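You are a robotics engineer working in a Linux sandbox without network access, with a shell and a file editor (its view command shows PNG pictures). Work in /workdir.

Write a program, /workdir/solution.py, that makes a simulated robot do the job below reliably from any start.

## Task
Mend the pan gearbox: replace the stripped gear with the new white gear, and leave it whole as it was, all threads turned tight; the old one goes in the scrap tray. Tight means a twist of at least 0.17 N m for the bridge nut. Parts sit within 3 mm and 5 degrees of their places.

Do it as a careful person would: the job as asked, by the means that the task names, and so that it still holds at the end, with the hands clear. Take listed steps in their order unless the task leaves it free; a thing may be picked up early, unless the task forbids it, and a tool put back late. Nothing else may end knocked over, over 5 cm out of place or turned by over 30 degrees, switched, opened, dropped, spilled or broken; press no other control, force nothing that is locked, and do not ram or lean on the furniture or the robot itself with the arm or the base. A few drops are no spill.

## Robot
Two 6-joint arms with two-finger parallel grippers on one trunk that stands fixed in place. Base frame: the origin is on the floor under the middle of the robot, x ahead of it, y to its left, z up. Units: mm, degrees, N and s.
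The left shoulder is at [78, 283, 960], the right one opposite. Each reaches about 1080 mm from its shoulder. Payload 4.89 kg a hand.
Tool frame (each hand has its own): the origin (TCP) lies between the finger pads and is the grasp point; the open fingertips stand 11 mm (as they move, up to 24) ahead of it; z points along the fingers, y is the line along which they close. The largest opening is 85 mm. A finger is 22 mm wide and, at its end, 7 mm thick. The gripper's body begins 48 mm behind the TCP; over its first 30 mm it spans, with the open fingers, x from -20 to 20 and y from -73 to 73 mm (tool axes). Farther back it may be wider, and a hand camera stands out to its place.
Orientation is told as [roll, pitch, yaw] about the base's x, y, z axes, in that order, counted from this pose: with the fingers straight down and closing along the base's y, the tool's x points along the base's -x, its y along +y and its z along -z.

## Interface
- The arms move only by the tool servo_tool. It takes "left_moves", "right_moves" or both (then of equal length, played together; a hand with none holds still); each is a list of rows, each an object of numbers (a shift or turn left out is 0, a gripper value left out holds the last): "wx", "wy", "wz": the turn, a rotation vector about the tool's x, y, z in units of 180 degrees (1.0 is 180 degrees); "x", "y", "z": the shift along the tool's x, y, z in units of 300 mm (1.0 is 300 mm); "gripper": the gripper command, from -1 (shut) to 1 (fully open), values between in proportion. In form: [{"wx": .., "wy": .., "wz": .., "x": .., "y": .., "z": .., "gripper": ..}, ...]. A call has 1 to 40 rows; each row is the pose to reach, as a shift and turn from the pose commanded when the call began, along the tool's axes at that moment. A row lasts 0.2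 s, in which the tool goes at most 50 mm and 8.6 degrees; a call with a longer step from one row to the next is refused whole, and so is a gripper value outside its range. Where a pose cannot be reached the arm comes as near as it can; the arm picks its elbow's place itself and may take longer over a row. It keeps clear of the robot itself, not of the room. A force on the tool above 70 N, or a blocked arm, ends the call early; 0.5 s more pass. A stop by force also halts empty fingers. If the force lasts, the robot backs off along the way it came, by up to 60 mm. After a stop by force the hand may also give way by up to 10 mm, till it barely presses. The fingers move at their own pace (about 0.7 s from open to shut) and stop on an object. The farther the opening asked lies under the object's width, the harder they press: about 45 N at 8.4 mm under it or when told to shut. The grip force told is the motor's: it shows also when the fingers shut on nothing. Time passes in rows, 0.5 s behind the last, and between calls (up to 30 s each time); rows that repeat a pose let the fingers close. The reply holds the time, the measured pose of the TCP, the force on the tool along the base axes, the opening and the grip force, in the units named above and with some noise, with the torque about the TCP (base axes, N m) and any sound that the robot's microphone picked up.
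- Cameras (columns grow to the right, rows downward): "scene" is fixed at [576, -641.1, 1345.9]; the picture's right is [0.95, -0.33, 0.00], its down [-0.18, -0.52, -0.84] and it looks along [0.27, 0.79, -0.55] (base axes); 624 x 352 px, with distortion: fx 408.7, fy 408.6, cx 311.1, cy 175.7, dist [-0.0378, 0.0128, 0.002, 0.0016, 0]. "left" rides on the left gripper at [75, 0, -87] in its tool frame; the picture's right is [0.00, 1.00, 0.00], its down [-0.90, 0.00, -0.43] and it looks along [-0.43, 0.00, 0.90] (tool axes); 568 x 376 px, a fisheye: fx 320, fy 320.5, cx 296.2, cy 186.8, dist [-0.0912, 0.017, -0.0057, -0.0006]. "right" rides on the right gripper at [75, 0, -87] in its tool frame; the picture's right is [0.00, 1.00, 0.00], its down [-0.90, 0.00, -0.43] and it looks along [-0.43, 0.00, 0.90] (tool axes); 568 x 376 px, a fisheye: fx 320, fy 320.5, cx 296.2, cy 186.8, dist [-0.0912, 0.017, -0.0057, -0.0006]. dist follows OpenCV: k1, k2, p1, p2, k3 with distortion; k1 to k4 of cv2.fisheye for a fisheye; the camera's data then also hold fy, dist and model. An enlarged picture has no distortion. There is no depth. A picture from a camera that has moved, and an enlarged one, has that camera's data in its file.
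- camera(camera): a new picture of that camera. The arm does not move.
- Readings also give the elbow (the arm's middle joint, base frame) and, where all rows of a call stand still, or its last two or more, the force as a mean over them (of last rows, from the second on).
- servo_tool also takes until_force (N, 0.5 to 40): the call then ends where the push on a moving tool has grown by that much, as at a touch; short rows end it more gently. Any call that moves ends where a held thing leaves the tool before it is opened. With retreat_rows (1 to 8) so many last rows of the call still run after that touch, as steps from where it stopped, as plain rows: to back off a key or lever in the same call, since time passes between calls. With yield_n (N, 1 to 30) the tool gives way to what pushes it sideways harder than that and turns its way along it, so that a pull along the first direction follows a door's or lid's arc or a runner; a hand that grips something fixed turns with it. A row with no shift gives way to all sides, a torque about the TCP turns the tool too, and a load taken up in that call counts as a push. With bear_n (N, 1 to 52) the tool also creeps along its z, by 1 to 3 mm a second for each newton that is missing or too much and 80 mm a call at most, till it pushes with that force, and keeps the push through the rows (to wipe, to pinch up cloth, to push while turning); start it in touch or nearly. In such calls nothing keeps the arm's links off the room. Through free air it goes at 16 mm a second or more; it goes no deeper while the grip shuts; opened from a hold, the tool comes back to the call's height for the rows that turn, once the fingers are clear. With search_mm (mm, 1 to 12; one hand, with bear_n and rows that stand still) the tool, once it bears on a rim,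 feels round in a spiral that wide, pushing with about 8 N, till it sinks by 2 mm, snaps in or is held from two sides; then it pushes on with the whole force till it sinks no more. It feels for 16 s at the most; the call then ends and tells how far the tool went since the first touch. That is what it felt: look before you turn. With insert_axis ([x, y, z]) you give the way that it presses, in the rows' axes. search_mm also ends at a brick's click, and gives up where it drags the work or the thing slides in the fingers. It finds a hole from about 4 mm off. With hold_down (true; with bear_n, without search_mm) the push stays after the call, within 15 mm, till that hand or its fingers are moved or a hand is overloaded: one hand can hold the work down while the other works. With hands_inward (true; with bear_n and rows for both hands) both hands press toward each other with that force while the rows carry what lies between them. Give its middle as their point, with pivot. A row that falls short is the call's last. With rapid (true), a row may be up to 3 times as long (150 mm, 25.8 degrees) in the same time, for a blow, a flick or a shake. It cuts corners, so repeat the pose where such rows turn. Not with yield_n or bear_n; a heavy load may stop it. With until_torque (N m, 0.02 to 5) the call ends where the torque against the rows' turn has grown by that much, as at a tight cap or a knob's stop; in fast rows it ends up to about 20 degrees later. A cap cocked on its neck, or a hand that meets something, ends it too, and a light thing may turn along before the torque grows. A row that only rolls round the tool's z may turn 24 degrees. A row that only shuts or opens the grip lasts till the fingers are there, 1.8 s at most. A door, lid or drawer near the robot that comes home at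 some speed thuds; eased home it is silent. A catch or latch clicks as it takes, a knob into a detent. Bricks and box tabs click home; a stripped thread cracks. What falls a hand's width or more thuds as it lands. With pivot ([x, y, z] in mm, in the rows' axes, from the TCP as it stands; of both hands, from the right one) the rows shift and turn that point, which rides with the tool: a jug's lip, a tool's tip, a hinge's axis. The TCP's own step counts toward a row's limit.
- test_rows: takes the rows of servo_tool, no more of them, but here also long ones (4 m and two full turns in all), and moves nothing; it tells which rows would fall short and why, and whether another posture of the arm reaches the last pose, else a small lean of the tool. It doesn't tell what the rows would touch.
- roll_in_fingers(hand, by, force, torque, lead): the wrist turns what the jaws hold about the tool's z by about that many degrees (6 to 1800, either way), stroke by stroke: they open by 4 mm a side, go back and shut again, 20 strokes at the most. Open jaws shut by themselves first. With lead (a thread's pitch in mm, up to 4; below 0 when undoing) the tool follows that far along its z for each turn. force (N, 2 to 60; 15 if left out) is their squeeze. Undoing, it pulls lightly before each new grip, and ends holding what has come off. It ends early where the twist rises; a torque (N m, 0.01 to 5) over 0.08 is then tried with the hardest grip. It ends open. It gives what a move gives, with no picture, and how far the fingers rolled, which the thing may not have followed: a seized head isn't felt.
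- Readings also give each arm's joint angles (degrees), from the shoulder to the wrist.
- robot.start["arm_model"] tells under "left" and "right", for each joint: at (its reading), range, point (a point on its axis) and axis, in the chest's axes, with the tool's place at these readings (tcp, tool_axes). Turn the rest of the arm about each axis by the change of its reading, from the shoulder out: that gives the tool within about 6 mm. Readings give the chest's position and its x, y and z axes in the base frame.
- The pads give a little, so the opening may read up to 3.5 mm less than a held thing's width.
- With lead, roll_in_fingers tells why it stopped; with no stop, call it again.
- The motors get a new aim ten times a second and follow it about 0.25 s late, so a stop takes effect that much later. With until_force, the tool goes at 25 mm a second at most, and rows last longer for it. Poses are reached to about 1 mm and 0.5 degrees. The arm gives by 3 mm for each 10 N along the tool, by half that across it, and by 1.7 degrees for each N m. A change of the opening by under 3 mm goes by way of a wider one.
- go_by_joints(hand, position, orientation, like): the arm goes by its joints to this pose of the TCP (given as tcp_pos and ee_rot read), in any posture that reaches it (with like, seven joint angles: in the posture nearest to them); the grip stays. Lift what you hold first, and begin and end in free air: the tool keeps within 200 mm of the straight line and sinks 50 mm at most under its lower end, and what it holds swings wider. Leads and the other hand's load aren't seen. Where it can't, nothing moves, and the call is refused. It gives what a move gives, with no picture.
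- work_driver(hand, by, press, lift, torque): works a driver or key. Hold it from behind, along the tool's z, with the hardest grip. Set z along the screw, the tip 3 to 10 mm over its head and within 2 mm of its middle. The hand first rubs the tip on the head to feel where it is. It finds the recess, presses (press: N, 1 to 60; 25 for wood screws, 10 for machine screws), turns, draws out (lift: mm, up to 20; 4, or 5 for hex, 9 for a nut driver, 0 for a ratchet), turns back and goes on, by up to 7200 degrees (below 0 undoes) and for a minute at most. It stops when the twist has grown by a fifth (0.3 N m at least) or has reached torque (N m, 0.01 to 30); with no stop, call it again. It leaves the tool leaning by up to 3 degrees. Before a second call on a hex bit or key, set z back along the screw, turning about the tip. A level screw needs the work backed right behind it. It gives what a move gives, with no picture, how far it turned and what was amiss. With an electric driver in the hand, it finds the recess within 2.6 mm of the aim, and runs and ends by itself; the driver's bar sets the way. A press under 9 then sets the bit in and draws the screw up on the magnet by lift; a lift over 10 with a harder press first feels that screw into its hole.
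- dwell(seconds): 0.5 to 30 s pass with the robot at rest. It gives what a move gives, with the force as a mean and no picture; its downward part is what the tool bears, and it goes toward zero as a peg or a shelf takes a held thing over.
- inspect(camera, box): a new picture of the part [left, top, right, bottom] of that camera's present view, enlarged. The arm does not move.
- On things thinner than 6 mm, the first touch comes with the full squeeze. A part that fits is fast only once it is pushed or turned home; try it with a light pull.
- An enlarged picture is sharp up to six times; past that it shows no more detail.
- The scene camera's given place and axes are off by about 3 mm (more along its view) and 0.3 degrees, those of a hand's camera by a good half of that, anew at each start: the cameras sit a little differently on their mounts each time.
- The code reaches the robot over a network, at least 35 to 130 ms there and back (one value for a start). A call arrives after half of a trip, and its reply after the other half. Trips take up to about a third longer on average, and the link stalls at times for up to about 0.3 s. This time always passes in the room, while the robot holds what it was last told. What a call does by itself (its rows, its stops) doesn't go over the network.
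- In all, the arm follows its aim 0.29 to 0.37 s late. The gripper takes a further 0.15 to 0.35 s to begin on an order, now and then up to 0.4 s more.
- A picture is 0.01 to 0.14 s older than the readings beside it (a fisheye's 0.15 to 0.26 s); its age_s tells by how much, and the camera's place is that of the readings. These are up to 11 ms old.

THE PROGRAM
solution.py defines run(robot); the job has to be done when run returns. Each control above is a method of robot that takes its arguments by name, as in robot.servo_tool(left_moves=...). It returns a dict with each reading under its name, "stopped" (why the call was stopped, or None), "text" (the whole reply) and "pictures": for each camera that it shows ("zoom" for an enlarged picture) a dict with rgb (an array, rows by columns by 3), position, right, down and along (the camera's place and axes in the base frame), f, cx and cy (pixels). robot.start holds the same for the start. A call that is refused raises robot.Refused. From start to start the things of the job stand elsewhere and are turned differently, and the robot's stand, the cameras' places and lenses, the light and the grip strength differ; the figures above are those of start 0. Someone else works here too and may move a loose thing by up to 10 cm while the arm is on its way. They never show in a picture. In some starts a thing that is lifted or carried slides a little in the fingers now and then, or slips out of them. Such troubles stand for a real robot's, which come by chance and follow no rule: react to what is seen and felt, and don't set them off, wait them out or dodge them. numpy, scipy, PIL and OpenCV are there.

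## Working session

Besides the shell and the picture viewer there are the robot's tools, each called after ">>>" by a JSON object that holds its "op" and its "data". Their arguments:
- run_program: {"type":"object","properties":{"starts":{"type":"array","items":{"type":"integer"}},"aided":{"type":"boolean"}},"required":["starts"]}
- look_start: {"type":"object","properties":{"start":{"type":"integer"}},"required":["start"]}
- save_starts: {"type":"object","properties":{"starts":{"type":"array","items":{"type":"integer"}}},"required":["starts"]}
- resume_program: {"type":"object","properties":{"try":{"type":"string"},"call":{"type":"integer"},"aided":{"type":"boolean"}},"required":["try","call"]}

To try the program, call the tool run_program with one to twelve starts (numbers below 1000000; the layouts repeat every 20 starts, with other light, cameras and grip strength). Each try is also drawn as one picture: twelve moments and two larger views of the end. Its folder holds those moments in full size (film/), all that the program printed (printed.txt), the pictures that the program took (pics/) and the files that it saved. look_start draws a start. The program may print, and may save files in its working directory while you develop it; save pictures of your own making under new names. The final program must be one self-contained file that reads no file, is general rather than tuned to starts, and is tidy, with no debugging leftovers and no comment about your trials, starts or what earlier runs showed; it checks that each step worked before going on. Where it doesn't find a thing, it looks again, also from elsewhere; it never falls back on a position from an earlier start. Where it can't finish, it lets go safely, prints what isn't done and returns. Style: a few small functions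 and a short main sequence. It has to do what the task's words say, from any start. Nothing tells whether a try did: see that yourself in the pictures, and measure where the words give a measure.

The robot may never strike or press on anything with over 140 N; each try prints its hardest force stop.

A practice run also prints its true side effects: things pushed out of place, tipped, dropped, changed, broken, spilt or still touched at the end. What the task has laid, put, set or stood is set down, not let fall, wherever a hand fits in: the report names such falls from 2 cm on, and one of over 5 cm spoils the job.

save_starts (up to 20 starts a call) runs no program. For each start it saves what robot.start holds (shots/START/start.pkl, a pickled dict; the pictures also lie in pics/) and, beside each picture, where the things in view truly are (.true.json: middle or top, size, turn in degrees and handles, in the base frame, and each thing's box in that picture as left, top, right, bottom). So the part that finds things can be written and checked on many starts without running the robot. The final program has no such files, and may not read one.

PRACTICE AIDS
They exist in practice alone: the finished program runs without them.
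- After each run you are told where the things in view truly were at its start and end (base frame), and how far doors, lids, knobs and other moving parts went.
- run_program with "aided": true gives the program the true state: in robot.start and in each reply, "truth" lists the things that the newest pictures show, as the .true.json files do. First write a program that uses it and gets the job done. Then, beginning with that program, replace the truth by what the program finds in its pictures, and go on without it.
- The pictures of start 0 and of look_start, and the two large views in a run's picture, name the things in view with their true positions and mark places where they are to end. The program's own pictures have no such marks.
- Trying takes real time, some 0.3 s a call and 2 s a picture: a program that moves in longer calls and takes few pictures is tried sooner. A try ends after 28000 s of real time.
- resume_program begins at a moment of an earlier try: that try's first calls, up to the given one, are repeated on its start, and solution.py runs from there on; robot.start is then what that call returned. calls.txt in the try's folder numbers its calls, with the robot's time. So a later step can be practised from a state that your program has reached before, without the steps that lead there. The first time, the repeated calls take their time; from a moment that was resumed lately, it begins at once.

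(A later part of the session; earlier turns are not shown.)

```bash
cd /workdir/dev; wc -l main.py; sed -n 1,400p main.py
```

```text
1055 main.py
"""Mend the pan gearbox: take it apart, swap the stripped gear for the white one and build it up again.

Units are mm, degrees, N and N m. A tool pose is x, y, z, roll, pitch, yaw. A thing's pose is the x, y, z of
the middle of its foot, its tilt (the x and y of a level rotation vector) and its yaw.
"""
from contextlib import suppress
from dataclasses import dataclass, replace
from itertools import chain, product

import cv2
import numpy as np
from scipy import ndimage
from scipy.spatial.transform import Rotation

MAT, BOARD, TRAY_FLOOR, DECK = 740.0, 749.0, 753.0, 804.0
TRAVEL = 892.0  # a part pinched at this height passes over the gearbox
PINCH = 6.0  # the pinch point lies this far behind the fingertips
THREAD = 6.3  # turns of a bridge nut, at 1 mm each
TIGHT = 0.19
BOARD_HALF = (170, 350)
UP = np.array([0.0, 0.0, 1.0])
PARKED = np.array([460.0, 310.0, 1000.0])  # where the left hand waits; the right one waits opposite
TABLE = np.stack(np.meshgrid(np.arange(580, 1141, 2.0), np.arange(-560, 561, 2.0), BOARD, indexing="ij"), -1)[:, :, 0]
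RANDOM = np.random.default_rng(0)


class Mishap(Exception):
    """A step went wrong and can be tried again."""


class Stuck(Exception):
    """The job cannot go on."""


# ---------------------------------------------------------------- geometry

def norm(vectors):
    return np.linalg.norm(vectors, axis=-1)


def wrap(angle, period=360):
    return (angle + period / 2) % period - period / 2


def heading(yaw):
    yaw = np.radians(yaw)
    return np.stack([np.cos(yaw), np.sin(yaw), 0 * yaw], -1)


def bearing(vectors):
    return np.degrees(np.arctan2(vectors[..., 1], vectors[..., 0]))


def around(count, phase=0.0):
    return heading((np.arange(count) + phase) * 360 / count)


def raised(pose, by):
    return pose + by * np.eye(len(pose))[2]


def over(point):
    return np.r_[point[:2], TRAVEL]


def upright(point, level, yaw):
    return np.r_[point[:2], level, 0, 0, yaw]


def tool_axes(angles):
    return Rotation.from_euler("xyz", angles, degrees=True).as_matrix() * [-1, 1, -1]


def thing_axes(pose):
    tilt, yaw = (Rotation.from_rotvec(pose[..., 3:] * mask, degrees=True) for mask in (1 - UP, UP))
    return (tilt * yaw).as_matrix()


def pinch_offset(opening):
    """The pinch point in the tool frame: the fingers swing forward as they close."""
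    return UP * (57 * np.sqrt(1 - (opening / 114 - 0.078) ** 2) - 33 - PINCH)


def hand_hull(opening):
    """Points on the outside of the fingers, the body and the camera, in tool axes from the pinch point."""
    y = opening / 2
    corners = [(5, y, 6), (5, y + 7, 6), (11, y + 8, 0), (11, y + 14, -12), (13, y + 26, -32), (20, y + 42, -60),
               (40, 42, -85), (50, 50, -150)]
    flank = np.concatenate(np.linspace(corners[:-1], corners[1:], 3, endpoint=False))
    sides = [flank * (i, j, 1) for i in (-1, -0.4, 0.4, 1) for j in (-1, 1)]
    return np.vstack([*sides, *product(range(40, 101, 12), range(-22, 23, 11), [-88])])


# ---------------------------------------------------------------- the things
# A shape is a table of edge samples: point, direction, the way it faces, and the range of the cosine between
# that way and the line of sight in which it shows.

ALWAYS, FACE, CREASE, CONTOUR = (-2, 2), (0.15, 2), (-0.5, 2), (-0.09, 0.09)


def edges(points, along, facing, seen):
    return np.c_[np.hstack(np.broadcast_arrays(points, along, facing)), np.tile(seen, (len(points), 1))]


def line(start, end, count):
    way = np.subtract(end, start)
    return edges(np.linspace(start, end, count), way / norm(way), UP, ALWAYS)


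def oblong(x, y, z, count, corner):
    return np.vstack([np.r_[line((corner - x, s * y, z), (x - corner, s * y, z), count),
                            line((s * x, corner - y, z), (s * x, y - corner, z), count // 2)] for s in (-1, 1)])


def rings(radius, z, count, side=1, places=(0,)):
    out = around(count)
    return np.vstack([edges(at + radius * out + z * UP, np.cross(UP, out), side * UP, FACE) for at in places])


def holes(radius, low, high, count, places=(0,)):
    return np.r_[rings(radius, low, count, -1, places), rings(radius, high, count, 1, places)]


def ribs(radius, heights, count, seen=FACE):
    return np.vstack([edges(radius * around(count) + z * UP, UP, around(count), seen) for z in heights])


def rim(radius, z, side, count=24, seen=CREASE):
    out = around(count)
    return edges(radius * out + z * UP, np.cross(UP, out), (out + side * UP) / 2 ** 0.5, seen)


def drum(radius, low, high, count=24):
    heights = np.linspace(low, high, max(4, int((high - low) * count / radius / 6)))[1:-1]
    sides = ribs(radius, heights, 36, CONTOUR)
    return np.r_[rim(radius, low, -1, count), rim(radius, high, 1, count), sides]


def cog(radius, low, high, teeth):
    flanks = around(2 * teeth, 0.5)
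    return np.vstack([edges(radius * flanks + z * UP, flanks, side * UP, FACE) for z, side in ((low, -1), (high, 1))]
                     + [ribs(radius, [(low + high) / 2], teeth)])


WINDOWS = holes(2.9, 0, 8.2, 8, 16.4 * around(6))  # the six holes in a gear
FINGER_EDGES = np.array([[(-10, 42.5, -20), (-10, 42.5, 3)], [(-4, 42.5, 10.5), (6, 42.5, 10.5)],
                         [(10, 43.5, 9), (10, 48.5, 9)], [(12, 50, -24), (12, 50, 5)]])
FINGERS = np.vstack([line(*ends * (1, side, 1), 12) for side in (-1, 1) for ends in FINGER_EDGES])


@dataclass(eq=False)
class Thing:
    name: str
    outline: np.ndarray  # its shape from afar
    detail: np.ndarray  # its shape from close by
    clarity: float  # how well that shape fits a picture of it
    skin: np.ndarray  # points that show its colour
    colour: tuple  # logs of red / green, blue / green and green
    solids: list  # rounded blocks: x, half length, half width, rounding, top
    period: float  # it looks the same after this turn
    seat: tuple = None  # a part's place: along the gearbox, its height, the height where it comes free
    grip: tuple = None  # width and fingertip height, when upright
    body: tuple = None  # width and middle height of its widest piece
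    held_at: float = 0  # how far from its middle it is taken
    pose: np.ndarray = None
    seated: bool = False

    @property
    def tilted(self):
        return norm(self.pose[3:5]) > 3

    @property
    def reversible(self):
        return self.name in ("bridge", "spacer collar")

    @property
    def tilts(self):
        """The ranges of tilt in which it may be found."""
        return [(0, 0), (0, 65), (80, 100), (115, 190)][:1 if not self.seat else 3 if self.reversible else 4]

    @property
    def size(self):
        return self.solids[0][1] + self.solids[0][3]

    def gap(self, points):
        """How far each point keeps from the thing; a little above it is as good as far beside it."""
        x, y, z = np.moveaxis((points - self.pose[:3]) @ thing_axes(self.pose), -1, 0)
        return np.min([np.maximum(np.hypot((abs(x - at) - a).clip(0), (abs(y) - b).clip(0)) - r, 8 * (z - top))
                       for at, a, b, r, top in self.solids], 0)


def round_part(name, radius, low, high, top, detail, clarity, colour, period, seat, grip):
    outline = np.r_[drum(radius, low, high), WINDOWS] if "gear" in name else drum(radius, low, high)
    middle, neck = (low + high) / 2, low / 2 or (high + top) / 2
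    skin = np.r_[0.8 * radius * around(16, 0.5) + middle * UP, 5 * around(6) + neck * UP]
    solids = [(0, 0, 0, radius, high), (0, 0, 0, min(radius, 9), top)]
    return Thing(name, outline, detail, clarity, skin, colour, solids, period, seat, grip, (2 * radius, middle))


def make_parts():
    """The white gear, then the parts of the gearbox in the order in which they go on."""
    wheel = np.r_[cog(25.2, 0, 8.2, 42), WINDOWS]
    gear = np.r_[wheel, cog(8.4, 8.2, 18, 14), holes(2.8, 0, 18, 12)]
    output = np.r_[wheel, rings(8.9, 15, 16), rings(3.4, 29, 10), ribs(3.9, (18, 22, 26), 36, CONTOUR)]
    collar = np.r_[drum(6.35, 0, 14.5), holes(3, 0, 14.5, 16)]
    nut = np.r_[drum(12.1, 5.2, 14, 36), ribs(12.3, (7.5, 12), 24), holes(3.2, 0, 14, 16), rim(6.8, 0, -1, 32, FACE)]
    hub = np.r_[drum(17, 7.5, 16), holes(1.2, 7.5, 16, 6, 12 * around(8)), rim(8.9, 0, -1, 32, FACE),
                rings(4.3, 0, 24, -1)]
    bar = oblong(96.8, 14.9, 5, 20, 8)
    bores = ((-85, 3.4), (-36.2, 3.2), (-2.6, 3.1), (31, 5), (85, 3.4))
    bridge = np.vstack([bar] + [holes(radius, 0, 5, 8, [along * heading(0)]) for along, radius in bores])
    top = np.array(list(product(range(-90, 91, 20), (-9, 9), [5])))
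    white = round_part("white gear", 25.2, 0, 8, 18, gear, 0.55, (0.04, -0.08, 5.2), 60, (-36.2, 806, 843), (17, 9.8))
    nut = round_part("bridge nut", 12.3, 5.2, 14, 14, nut, 0.62, (0.27, -0.96, 4.8), 15, (-85, 844, 851), (25, 2))
    nut.outline = nut.detail
    return [white,
            replace(white, name="stripped gear", clarity=0.5, colour=(0.23, -0.54, 4.7)),
            round_part("spacer collar", 6.35, 0, 14.5, 14.5, collar, 0.85, (-0.35, 0.5, 4.3), 15,
                       (-36.2, 824, 843), (12.5, 1.5)),
            replace(white, name="black gear", clarity=0.4, colour=(0.05, -0.05, 3.95), seat=(-2.6, 815, 843)),
            round_part("output gear", 25.2, 0, 8, 29, output, 0.5, (0.04, -0.08, 4.9), 60, (31, 824, 842), (8, 16)),
            Thing("bridge", bar, bridge, 1.0, top, (0.03, -0.04, 4.15), [(0, 82, 0, 15, 5)], 360,
                  (0, 839, 853), (30, -5), (30, 2.5)),
            nut,
            replace(nut, seat=(85, 844, 851)),
            round_part("turntable hub", 17, 7.5, 16, 16, hub, 0.8, (0.96, -0.13, 4.1), 45, (31, 845, 853), (34, 2))]


def make_frame():
    base, deck = oblong(105, 54.3, 8, 16, 4), oblong(96.8, 33, 55, 24, 2)
    screws = rings(2.75, 55.5, 6, 1, np.array(list(product((-88, 88), (-25, 25), [0]))))
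    solids = [(0, 97, 47, 8, 8), (0, 89, 25, 8, 55), (-85, 0, 0, 6, 102), (85, 0, 0, 6, 102), (-2.6, 33.6, 0, 3, 94)]
    return Thing("gearbox", np.r_[base, deck], np.r_[base, deck, screws], 0.55, None, None, solids, 180)


def make_tray():
    shape = np.r_[oblong(54, 41.5, 20, 24, 8), oblong(48.5, 36, 4, 12, 8)]
    return Thing("scrap tray", shape, shape, 0.8, None, None, [(0, 47, 35, 8, 20)], 180)


# ---------------------------------------------------------------- seeing

def project(picture, points):
    """The pixels at which points show, in a fisheye picture or an enlarged one."""
    axes = np.c_[picture["right"], picture["down"], picture["along"]].astype(np.float32)
    x, y, z = np.moveaxis(np.float32(points - picture["position"]) @ axes, -1, 0)
    if "dist" in picture:
        radius = np.hypot(x, y) + 1e-6
        angle = np.arctan2(radius, z)
        z = radius / angle / np.polyval(np.float32([*picture["dist"][::-1], 1]), angle * angle)
    return np.float32(np.stack([picture["cx"] + picture["f"] * x / z,
                                picture["cy"] + picture.get("fy", picture["f"]) * y / z], -1))


def edge_field(picture, pixel, finest, blur):
    """Edge directions as doubled-angle vectors, weighed against the contrast round about."""
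    tone = np.log(np.float32(picture["rgb"]) + 20)
    tone = cv2.GaussianBlur(2.5 * tone - 1.5 * tone.mean(-1, keepdims=True), (0, 0), max(0.7, finest / pixel))
    scale = (finest / 0.2) ** 0.5 / min(pixel, 0.4) / 32
    gx, gy = cv2.Scharr(tone, -1, 1, 0, scale=scale), cv2.Scharr(tone, -1, 0, 1, scale=scale)
    field = np.dstack([(gx * gx - gy * gy).sum(-1), (2 * gx * gy).sum(-1)])
    energy = norm(field)
    field /= np.sqrt(energy * (cv2.GaussianBlur(energy, (0, 0), max(1.5 / pixel, 4)) + 0.08 ** 2) + 1e-12)[..., None]
    return cv2.GaussianBlur(field, (0, 0), blur / pixel)


def rate(thing, shape, poses, picture, field):
    """How well the thing, at each of the poses, fits the picture: about 1 where it is, about 0 elsewhere."""
    axes, middles = np.float32(thing_axes(poses)).transpose(0, 2, 1), np.float32(poses[:, None, :3])
    points, along, facing = (np.float32(shape[:, i:i + 3]) @ axes for i in (0, 3, 6))
    points += middles
    sight = np.float32(picture["position"]) - points
    cosine = np.einsum("ijk,ijk->ij", sight, facing) / np.sqrt(np.einsum("ijk,ijk->ij", sight, sight))
    seen = (shape[:, 9] < cosine) & (cosine < shape[:, 10])
    pixels = project(picture, points)
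    u, v = np.moveaxis(project(picture, points + along) - pixels, -1, 0)
    expected = (seen / (u * u + v * v + 1e-6))[..., None] * np.dstack([v * v - u * u, -2 * u * v])
    found = seen[..., None] * cv2.remap(field, pixels, None, cv2.INTER_LINEAR)
    count = np.sqrt((seen.sum(1) + 5) * (np.diff(shape[:, 9:].clip(-1, 1)).sum() / 2 + 5))
    drift = expected.sum(1, keepdims=True) / (seen.sum(1)[:, None, None] + 1)  # what any straight edge would match
    score = np.einsum("ijk,ijk->i", expected - np.float32(drift), found) / count
    if thing.colour:
        rgb = cv2.remap(picture["rgb"], project(picture, thing.skin @ axes + middles), None, cv2.INTER_LINEAR)
        red, green, blue = np.moveaxis(np.log(rgb + 8.0), -1, 0)
        leeway = (0.25, 0.3, 1.2) + np.abs(thing.colour) * (0.15, 0.15, 0)
        off = norm((np.dstack([red - green, blue - green, green]) - thing.colour) / leeway)
        score *= (1 / (1 + off ** 4)).mean(1)
    return score / thing.clarity


def fit(thing, pictures, poses, spread, coarse=(), fine=(1.6, 0.8, 0.4), shun=()):
    """Climb from many poses at once, with ever less blur, first on the outline and then on the detail.

    Gives the best pose and its score.
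    """
    def judge(trials):
        allowed = np.all([norm(trials[:, :2] - place[:2]) > 15 for place in shun], 0)
        return allowed * np.concatenate([np.mean([rate(thing, shape, batch, *view) for view in views], 0)
                                         for batch in np.array_split(trials, len(trials) // 200 + 1)])

    for shape, finest, blur in [(thing.outline, 0.9, b) for b in coarse] + [(thing.detail, 0.2, b) for b in fine]:
        middle = np.median(poses[:, :3], 0)
        views = [(p, edge_field(p, norm(middle - p["position"]) / p["f"], finest, blur)) for p in pictures]
        scores = judge(poses)
        for step in blur * np.array([1, 0.8, 0.6, 0.4, 0.2]):
            poses = poses[np.argsort(-scores)[:np.clip(len(poses) * 3 // 4, 4, 400)]]
            trials = poses[:, None] + RANDOM.normal(size=(len(poses), max(8, 240 // len(poses)), 6)) * spread * step
            trials[:, 0] = poses
            scores = judge(trials.reshape(-1, 6)).reshape(len(poses), -1)
            poses, scores = trials[range(len(poses)), scores.argmax(1)], scores.max(1)
    return poses[scores.argmax()], scores.max()


def refit(thing, pictures, pose, shun=()):
    """Fit the thing near a pose, keeping its height and tilt."""
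    turn = min(thing.period / 2, 30) if thing.size < 30 else 4
    seeds = pose + RANDOM.uniform(-1, 1, (120, 6)) * [5, 5, 0, 0, 0, turn]
    return fit(thing, pictures, np.r_[[pose] * 4, seeds], [1, 1, 0, 0, 0, 60 / thing.size], shun=shun)


def lying(thing, places, tilts):
    """Random poses of a thing that rests on each of the places, tilted within a range."""
    count = len(places)
    tilt = RANDOM.uniform(*tilts, (count, 1)) * heading(RANDOM.uniform(0, 360, count))[:, :2]
    poses = np.c_[places, tilt, RANDOM.uniform(-180, 180, count)]
    if tilt.any():
        poses[:, 2] -= (thing_axes(poses)[:, 2] @ thing.detail[:, :3].T).min(1)
    return poses


def centred(part, poses, pose, scatter):
    """The poses, moved so that the part's middle lies about where it does at the one pose."""
    shift = part.body[1] * (thing_axes(pose) - thing_axes(poses))[..., 2]
    return np.c_[pose[:3] + shift + RANDOM.normal(size=shift.shape) * scatter, poses[:, 3:]]


def turned_over(part, pose, count=500):
    """Random poses in which the part fills about the same space, but upside down."""
    scatter = RANDOM.random((count, 1))
    tilt = pose[3:5] + RANDOM.normal(0, 9, (count, 2)) * scatter
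    poses = np.c_[np.zeros((count, 3)), tilt * (1 - 180 / norm(tilt))[:, None], 2 * bearing(tilt) - pose[5]]
    return centred(part, poses, pose, 2.5 * scatter)


def best_lie(thing, pictures, poses, **stages):
    """The best fit from poses that are all upright, and stay so, or that may tilt."""
    free = np.array([1, 1, bool(thing.seat), *[poses[:, 3:5].any()] * 2, 1])
    return fit(thing, pictures, poses, free * np.r_[1, 1, 0.7, [50 / thing.size] * 3], **stages)


def find_lie(part, pictures, guess, shun):
    """How a part lies near a guessed pose, and the score; it stands flat on a known level if that fits as well."""
    fits = []
    for tilts in part.tilts:
        poses = lying(part, np.zeros((2500, 3)), tilts)
        if part.name == "bridge":
            poses[:, 5] = guess[5] + RANDOM.normal(0, 5, len(poses)) + RANDOM.choice((0, 180), len(poses))
        poses = centred(part, poses, guess, (6, 6, 9))
        fits.append(best_lie(part, pictures, poses, coarse=(2.5, 1.2), fine=(0.8, 0.4), shun=shun))
    if not part.reversible:
        best, _ = max(fits, key=lambda found: found[1])
        fits.append(best_lie(part, pictures, turned_over(part, best), shun=shun))
    pose, score = max(fits, key=lambda found: found[1])
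    level = min((MAT, BOARD, TRAY_FLOOR, DECK, part.seat[1]), key=lambda z: abs(z - pose[2]))
    for height in (level, pose[2]) if norm(pose[3:5]) < 15 else ():
        flat, flat_score = refit(part, pictures, upright(pose, height, pose[5]), shun)
        if flat_score > 0.9 * score:
            return flat, flat_score
    return pose, score


def bare_board(picture):
    """Where on TABLE the picture shows plain, empty board."""
    plan = cv2.remap(picture["rgb"], project(picture, TABLE), None, cv2.INTER_LINEAR)
    tone = np.log(cv2.GaussianBlur(np.float32(plan), (0, 0), 1) + 10)
    plain = np.hypot(*np.gradient(tone, axis=(0, 1))).max(-1) < 0.02
    patches, count = ndimage.label(ndimage.binary_opening(plain, iterations=2))
    return patches == 1 + np.argmax(ndimage.sum(plan[..., 2] ** 3.0, patches, range(1, count + 1)))


# ---------------------------------------------------------------- an arm

class Arm:
    def __init__(self, robot, side):
        self.robot, self.side, self.reply = robot, side, robot.start
        self.sign = 1 if side == "left" else -1
        self.shoulder = np.array([60, 420 * self.sign, 960])
        self.aim = self.pose  # the pose that the motors were last given
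        self.offset = pinch_offset(85)  # from the TCP to the pinch point of the part in hand
        self.holding, self.parked, self.heard = False, False, ""
        self.lens = dict(robot.start["pictures"][side], position=np.array([75.0, 0, -87]), right=(0, 1, 0),
                         down=(-0.903, 0, -0.43), along=(-0.43, 0, 0.903))  # the camera, in the tool frame

    def read(self, name):
        return np.array(self.reply[f"{self.side}_{name}"])

    @property
    def pose(self):
        return np.r_[self.read("tcp_pos"), self.read("ee_rot")]
```

```bash
cd /workdir/dev; sed -n 400,760p main.py
```

```text
    @property
    def pinch(self):
        return self.pose[:3] + tool_axes(self.pose[3:]) @ self.offset

    @property
    def pressing(self):
        return norm(self.read("wrist_force")) > 6

    def at(self, point, angles):
        """The tool pose that puts the pinch point at a point."""
        return np.r_[point - tool_axes(angles) @ self.offset, angles]

    def wrist(self, points, angles):
        """The three joints of the wrist, from the hand back, for a pinch point; and the bearing of the arm."""
        fingers = tool_axes(angles)[..., 2]
        last = points - 259 * fingers
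        out = last - self.shoulder
        way = bearing(out) + self.sign * np.degrees(np.arcsin(134 / norm(out[..., :2]).clip(134)))
        link = np.cross(fingers, heading(way + 90))
        middle = last - 100 * link / norm(link)[..., None]
        return np.stack([last, middle, middle + 134 * self.sign * heading(way + 90)]), way

    def reaches(self, points, angles, spare=5):
        """Whether the pinch point gets there with the wrist within its turn and the hand clear of both arms."""
        joints, way = self.wrist(points, angles)
        yaw = np.asarray(angles)[..., 2]
        folded = self.sign * (tool_axes(angles)[..., 2] * heading(way + 90)).sum(-1)
        clear = (folded < 0.72) & (norm(points - PARKED * (1, -self.sign, 1)) > 260)
        return (norm(joints[2] - self.shoulder) < 817 - spare) & (abs(yaw - way) < 162) & (abs(yaw) < 172) & clear

    def lean_needed(self, points):
        """How far the hand has to lean out to work at the points."""
        above = points * (1 - UP) + TRAVEL * UP
        outward = bearing(above.reshape(-1, 3).mean(0) - self.shoulder)
        leans = (0, 15, 30)
        return np.select([self.reaches(above, (0, -lean, outward), 8 + lean) for lean in leans], leans, 99)

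    def play(self, steps, **options):
        """Run rows of (tool pose, opening or None); tell whether they ran to their end."""
        axes, rows = tool_axes(self.aim[3:]), []
        for pose, opening in steps:
            shift = (pose - self.aim)[:3] @ axes / 300
            turn = Rotation.from_matrix(axes.T @ tool_axes(pose[3:])).as_rotvec() / np.pi
            row = dict(zip(("x", "y", "z", "wx", "wy", "wz"), np.r_[shift, turn].round(7).tolist()))
            rows.append(row if opening is None else dict(row, gripper=float(min(opening, 85)) / 42.5 - 1))
        self.reply = self.robot.servo_tool(**{f"{self.side}_moves": rows}, **options)
        self.heard += "".join(line for line in self.reply["text"].splitlines() if line.startswith("heard"))
        path = np.array([self.aim] + [pose for pose, _ in steps])
        short = "out of reach" in self.reply["text"]
        if short or "bear_n" in options or "now the measured one" in self.reply["text"]:
            self.aim = self.pose
        elif self.reply["stopped"]:
            path = np.concatenate(np.linspace(path[:-1], path[1:], 100))
            self.aim = path[norm(path - self.pose).argmin()]
        else:
            self.aim = path[-1]
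        if self.holding and self.read("opening") < 2.5:
            self.holding = False
            raise Mishap("it is not in the fingers")
        if short and norm(self.aim - path[-1]) > 3:
            raise Mishap("it is out of reach")
        return not self.reply["stopped"]

    def glide(self, goal, opening=None, step=45, rest=0, **options):
        """Go straight toward a pose; tell whether nothing stopped the hand."""
        way = goal - self.aim
        count = int(max(norm(way[:3]) / step, abs(way[3:]).sum() / 8.4)) + 1
        if count + rest > 40:
            halfway = self.glide(goal - way / 2, opening, step, **options)
            return halfway and self.glide(goal, opening, step, rest, **options)
        return self.play([(self.aim + way * min(i / count, 1), opening) for i in range(1, count + rest + 1)], **options)

    def move(self, goal, opening=None, rest=0):
        there = self.glide(goal, opening, rest=rest)
        if not there and "left the tool" in self.reply["text"]:
            there = self.glide(goal, opening, rest=rest)
        if not there:
            raise Mishap("the arm was stopped on its way")

    def travel(self, point, angles, opening=None, rest=0):
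        """Take the pinch point to a point, drawing the hand in on the way if it has to turn at full stretch."""
        if not self.reaches(np.linspace(self.pinch, point), np.linspace(self.aim[3:], angles), 0).all():
            for end, turned in ((self.pinch, self.aim[3:]), (point, angles)):
                self.move(self.at(np.r_[min(end[0], 700), end[1:]], turned))
        self.move(self.at(point, angles), opening, rest)

    def feel(self, goal, step=2.5, force=4):
        """Creep toward a pose; tell whether the hand met something."""
        return not self.glide(goal, step=step, until_force=force)

    def settle(self, goal, within=0.6):
        """Work off what the hand is off from a pose that it has been sent to."""
        for _ in range(6):
            miss = self.pose - goal
            if self.pressing or max(norm(miss[:2]), 0.7 * abs(miss[2]), 1.5 * abs(miss[3:]).max()) < within:
                return
            self.aim = goal + 0.6 * miss.clip(-8, 8)
            self.move(goal, rest=1)

    def rise(self):
        if self.pinch[2] < TRAVEL - 4:
            self.move(raised(self.aim, TRAVEL - self.pinch[2]))

    def shut(self):
        self.holding = True
        self.play([(self.aim, 0)])

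    def open(self, opening):
        self.holding = False
        self.play([(self.aim, opening)]) or self.play([(self.aim, opening)])

    def park(self):
        if not self.parked:
            self.rise()
            self.move(np.r_[PARKED * (1, self.sign, 1), 0, 0, 0])
            self.parked = True

    def look(self, point=None, half=0):
        """A whole picture, or one enlarged to so many mm each way round a point."""
        axes = tool_axes(self.pose[3:])
        if point is None:
            picture = self.robot.camera(camera=self.side)["pictures"][self.side]
        else:
            point = (point - self.pose[:3]) @ axes
            size = np.array(self.lens["rgb"].shape[1::-1])
            half = np.clip(self.lens["f"] * half / norm(point - self.lens["position"]), size[0] / 12, size[1] / 2)
            middle = np.clip(project(self.lens, point), half, size - half)
            box = np.r_[middle - half, middle + half].round().astype(int).tolist()
            picture = self.robot.inspect(camera=self.side, box=box)["pictures"]["zoom"]
        return dict(picture, position=self.pose[:3] + axes @ self.lens["position"])

    def calibrate(self, picture):
        """Find how the camera sits on its mount from where it sees the open fingers."""
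        fingers = Thing("fingers", FINGERS, FINGERS, 1, None, None, [], 360)
        seeds = RANDOM.normal(size=(200, 6)) * [2, 2, 2, 0, 0, 0]
        pose, score = fit(fingers, [self.lens, dict(self.lens, rgb=picture["rgb"])], seeds, [1, 1, 1, 0, 0, 0])
        if score < 0.6:
            raise Stuck(f"the {self.side} camera does not show its fingers")
        self.lens["position"] = self.lens["position"] - pose[:3]


# ---------------------------------------------------------------- the bench: what lies where

class Bench:
    def __init__(self, robot):
        self.arms = [Arm(robot, "left"), Arm(robot, "right")]
        self.frame, self.tray, self.parts = make_frame(), make_tray(), make_parts()
        self.room = self.middle = None  # the free space round each place of TABLE; the middle of the board
        self.mishaps = 0  # since a part was last carried well

    def use(self, arm):
        self.arms[arm is self.arms[0]].park()
        self.arm, arm.parked = arm, False
        arm.rise()

    def others(self, thing):
        return [t for t in (self.frame, self.tray, *self.parts) if t is not thing and t.pose is not None]

    def seat(self, part):
        yaw = self.frame.pose[5]
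        return upright(self.frame.pose[:3] + part.seat[0] * heading(yaw), part.seat[1], yaw)

    def shift_frame(self, by):
        self.frame.pose = self.frame.pose + by
        for part in self.parts:
            if part.seated:
                part.pose = self.seat(part)

    def survey(self):
        """Look the table over with both hands: the free board, the gearbox, the tray and the white gear."""
        pictures = []
        for arm in self.arms:
            arm.move(np.array([700.0, 200 * arm.sign, 1100, 0, -10, 0]), 85, rest=3)
            arm.calibrate(arm.look())
            pictures.append(arm.look())
        self.room = 2 * ndimage.distance_transform_edt(bare_board(pictures[0]) | bare_board(pictures[1])) + 4
        self.middle = np.percentile(TABLE[self.room > 4], (1, 99), 0).mean(0)
        white, *built, hub = self.parts
        self.search(hub, self.middle, self.candidates(hub, pictures, self.middle, BOARD_HALF))
        yaws = range(-180, 180)
        poses = np.array([upright(hub.pose[:3] - hub.seat[0] * heading(yaw), BOARD, yaw) for yaw in yaws])
        self.frame.pose = fit(self.frame, pictures, poses, [0.3, 0.3, 0, 0, 0, 0.3], fine=(3, 1))[0]
        for part in (*built, hub):
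            part.seated = True
        self.shift_frame(0)
        for thing in (self.tray, white):
            self.search(thing, self.middle, self.candidates(thing, pictures, self.middle, BOARD_HALF))

    def view(self, point, height, back, aside):
        """Bring a hand's camera over a point, as near as an arm gets."""
        across = np.clip(point[1], self.middle[1] - 290, self.middle[1] + 290) + aside
        for short, arm in product(range(back, 900, 30), sorted(self.arms, key=lambda arm: arm is not self.arm)):
            place = np.r_[point[0] - short, across, height]
            if arm.reaches(place, (0, -10, 0)) and (arm is self.arm or short > back + 60 and not self.arm.holding):
                self.use(arm)
                return arm.travel(place, (0, -10, 0), None if arm.holding else 85, rest=3)

    def lookalikes(self, thing):
        return [other.pose for other in self.others(thing) if other.seat and other.size == thing.size]

    def candidates(self, thing, pictures, centre, reach):
        """The likeliest poses of a thing within reach of a point: upright, then fallen."""
        places = np.c_[centre[:2] + RANDOM.uniform(-1, 1, (25000, 2)) * reach, np.full(25000, BOARD)]
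        if self.frame.pose is None:
            places[:, 2] = thing.seat[1]
        elif thing.seat:
            atop = self.frame.gap(places + 50 * UP) < 0
            places[atop, 2] = RANDOM.uniform(DECK, 846, atop.sum())
        for tilts in thing.tilts:
            yield best_lie(thing, pictures, lying(thing, places, tilts), coarse=(2, 1.2, 0.7), fine=(),
                           shun=self.lookalikes(thing))

    def sweep(self, thing, near):
        """Candidates from one part of the table after another, beginning round a point; thrice, from other sides."""
        tiles = [self.middle + (x, y, 0) for x, y in product((-90, 90), (-330, -110, 110, 330))]
        areas = [(near, 70), (near, 150)] + [(tile, 150) for tile in sorted(tiles, key=lambda tile: norm(tile - near))]
        for aside, (centre, reach) in product((0, -70, 70), areas):
            self.view(centre, 1010, 70 - abs(aside), aside)
            picture = self.arm.look(np.r_[centre[:2], BOARD + 20], max(reach, 110) + thing.size)
            yield from self.candidates(thing, [picture], centre, reach)

    def examine(self, thing, guess):
        """Look at a likely place from two sides; give the pose that fits there and its score."""
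        pictures = []
        for aside in (-70, 70):
            self.view(guess, 930 + thing.size, 20 if guess[2] < DECK - 20 else -20, aside)
            pictures.append(self.arm.look(guess[:3] + 8 * UP, thing.size + 45))
        return find_lie(thing, pictures, guess, self.lookalikes(thing)) if thing.seat else refit(thing, pictures, guess)

    def search(self, thing, near, first=()):
        """Find a thing: at the candidates given, else round a point, else anywhere on the table."""
        for guess, promise in chain(first, self.sweep(thing, near[:3])):
            if promise > 0.3:
                pose, score = self.examine(thing, guess)
                if score > 0.6:
                    thing.pose = pose
                    return
        raise Stuck(f"the {thing.name} is nowhere to be seen")

    def look_again(self, thing, pose):
        self.search(thing, pose, [(pose, 1)])

    def confirm(self, part, least):
        """Measure a part from where the hand is; tell whether it shows about where it was thought to be."""
        pose, score = refit(part, [self.arm.look(part.pose[:3] + 8 * UP, part.size + 22)], part.pose)
        there = score > least and norm(pose[:2] - part.pose[:2]) < 9
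        if there:
            part.pose = pose
        return there

    def stayed(self, thing):
        """Whether the gearbox or the tray still stands where it stood; if not, find it again."""
        before = thing.pose
        if fit(thing, [self.arm.look()], before[None], [0.4, 0.4, 0, 0, 0, 0.3], fine=(1, 0.6))[1] > 0.6:
            return True
        self.look_again(thing, before)
        shift, thing.pose = thing.pose - before, before
        shift[5] = wrap(shift[5], 180)
        if norm(shift) > 3:
            thing.pose = before + shift
            self.shift_frame(0)
        return norm(shift) <= 3

    def sits(self, part):
        """Whether a part, as last measured, is at its place in the gearbox."""
        off = part.pose - self.seat(part)
        return norm(off[:3]) < 2.5 and not part.tilted and (part.period < 360 or abs(wrap(off[5])) < 3)

    def learn_frame(self, part):
        """A seated part, seen from close by, tells the gearbox's place better than its outline does."""
        pose, off = part.pose, (part.pose - self.seat(part))[:3]
        turn = np.degrees(off @ heading(self.frame.pose[5] + 90) * part.seat[0] / 85 ** 2)
        self.shift_frame(upright(off, 0, turn) / 2)
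        part.pose = pose

    def free_spots(self, part, bound_for):
        """Clear places on the board for a part, best first: easy to reach from where it is and for where it goes."""
        bridge, others = self.parts[5], self.others(part)
        if bridge.seated and part is not bridge:
            others.append(replace(bridge, pose=self.free_spots(bridge, bridge.pose)[0]))
        room = np.min([self.room] + [thing.gap(TABLE) for thing in others], 0)
        spots = TABLE[::3, ::3].reshape(-1, 3)
        cost = 0.04 * norm(spots - part.pose[:3]) + (60 - self.frame.gap(spots)).clip(0) / 3
        for end in (part.pose[:3], bound_for[:3]):
            leans = [np.maximum(arm.lean_needed(spots), 0.9 * arm.lean_needed(end)) for arm in self.arms]
            cost += np.min(leans, 0) ** 2 / 15
        choices = []
        for yaw in range(-90, 90, 15) if part is bridge else [0]:
            probes = spots[:, None] + np.linspace(-1, 1, 11)[:, None] * part.solids[0][1] * heading(yaw) - TABLE[0, 0]
            margin = ndimage.map_coordinates(room, probes.T[:2] / 2, order=0).min(0) - part.body[0] / 2
            total = cost + (22 - margin).clip(0) ** 2 / 8 + 1000 * (margin < 2)
            choices.append((total.min(), yaw, total.argmin()))
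        return [upright(spots[best], BOARD, yaw) for _, yaw, best in sorted(choices)]


# ---------------------------------------------------------------- choosing how to hold a part

def hold_of(part):
    """The width that the fingers close on and the pinch point's height on the part's axis."""
    return part.body if part.tilted and part.name != "bridge" else (part.grip[0], part.grip[1] + PINCH)


def pinch_point(part, pose):
    return pose[:3] + thing_axes(pose) @ (part.held_at, 0, hold_of(part)[1])


def stances(bench, arm, part, point, yaw, opening):
    """Tool angles for working on a part at a point, with what each costs in lean and crowding.

    With each mishap in a row, crowding counts for more and chance has more say.
    """
    angles = np.array(list(product([0], range(-45, 61, 15), wrap(yaw + np.arange(0, 360, 15)))), float)
    axes, hull = tool_axes(angles), hand_hull(opening)
    hand, wrist = point + hull @ axes.transpose(0, 2, 1), arm.wrist(point, angles)[0]
    gaps = np.min([thing.gap(hand) for thing in bench.others(part)], 0)
    crowding, wariness = (6 - gaps.min(1)).clip(0, 14), 3 ** min(bench.mishaps, 5) - 1
    cost = 0.02 * angles[:, 1] ** 2 + abs(angles[:, 2]) / 60 + 4 * crowding
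    cost += wariness * (crowding + 2 * RANDOM.random(len(cost)))
    spare = 5 + abs(angles[:, 1]) * (part.name == "bridge nut" and point[2] > DECK)
    behind_tips, landed = hull[:, 2] < -20, np.dstack([hand[..., :2], hand[..., 2].clip(point[2] - 3)])
    fine = [arm.reaches(over(point), angles, spare),
            axes[:, 0, 2] > -0.3,  # the fingers do not point back at the robot
            hand[:, behind_tips, 2].min(1) > min(point[2], BOARD), gaps[:, behind_tips].min(1) > -1,
            bench.frame.gap(landed).min(1) > -1,
            wrist[..., 2].min(0) > BOARD + 85, bench.frame.gap(wrist - 70 * UP).min(0) > 60,
            abs(wrist[0, :, 1] - bench.middle[1]) < BOARD_HALF[1] + 40]
    return angles, np.where(np.all(fine, 0), cost, np.inf)


def plan(bench, part, goal, period):
    """The cheapest way to take a part to a pose in one go: cost, arm, tool angles at the pick and at the goal."""
    own, opening, choices = thing_axes(part.pose), hold_of(part)[0] + 12, []
    square = own[:, 0 if part.name == "bridge" else 2]  # the fingers should close square to this
    yaw = bearing(square) if part.tilted else part.pose[5]
    for arm in bench.arms:
        picks, pick_cost = stances(bench, arm, part, pinch_point(part, part.pose), yaw, opening)
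        puts, put_cost = stances(bench, arm, part, pinch_point(part, goal), goal[5], opening)
        askew = abs(tool_axes(picks)[:, :, 1] @ square)
        if part.name == "bridge":
            pick_cost[askew > 0.1] = np.inf
        pick_cost += 2000 * ((0.1 < askew) & (askew < 0.99)) + 3 * (arm is not bench.arm)
        tilt = np.degrees(np.arccos(((own[:, 2] @ tool_axes(picks)) @ (UP @ tool_axes(puts)).T).clip(-1, 1)))
        cost = pick_cost[:, None] + put_cost + 0.1 * tilt ** 2
        cost[abs(wrap((picks[:, 2:] - yaw) - (puts[:, 2] - goal[5]), period)) > 1] = np.inf
        if goal[2] > DECK or not part.tilted:
            cost[tilt > 3] = np.inf
        pick, put = np.unravel_index(cost.argmin(), cost.shape)
        choices.append((cost.min(), arm, picks[pick], puts[put]))
    return min(choices, key=lambda choice: choice[0])


def route(bench, part, target):
    """Where a part goes next, and how: to its target if one hand can do that well, else to a spot on the board."""
    end = upright(target.pose, TRAY_FLOOR, 0) if target is bench.tray else bench.seat(part)
    spots, part.held_at = bench.free_spots(part, end), 0
    if target is bench.tray or target and not part.tilted:
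        period, lean = (15, 30) if target is bench.tray else (part.period, 15)
        cost, arm, pick, put = plan(bench, part, end, period)
        if cost < np.inf and (abs(put[1]) <= lean or norm((spots[0] - part.pose)[:3]) < 40):
```

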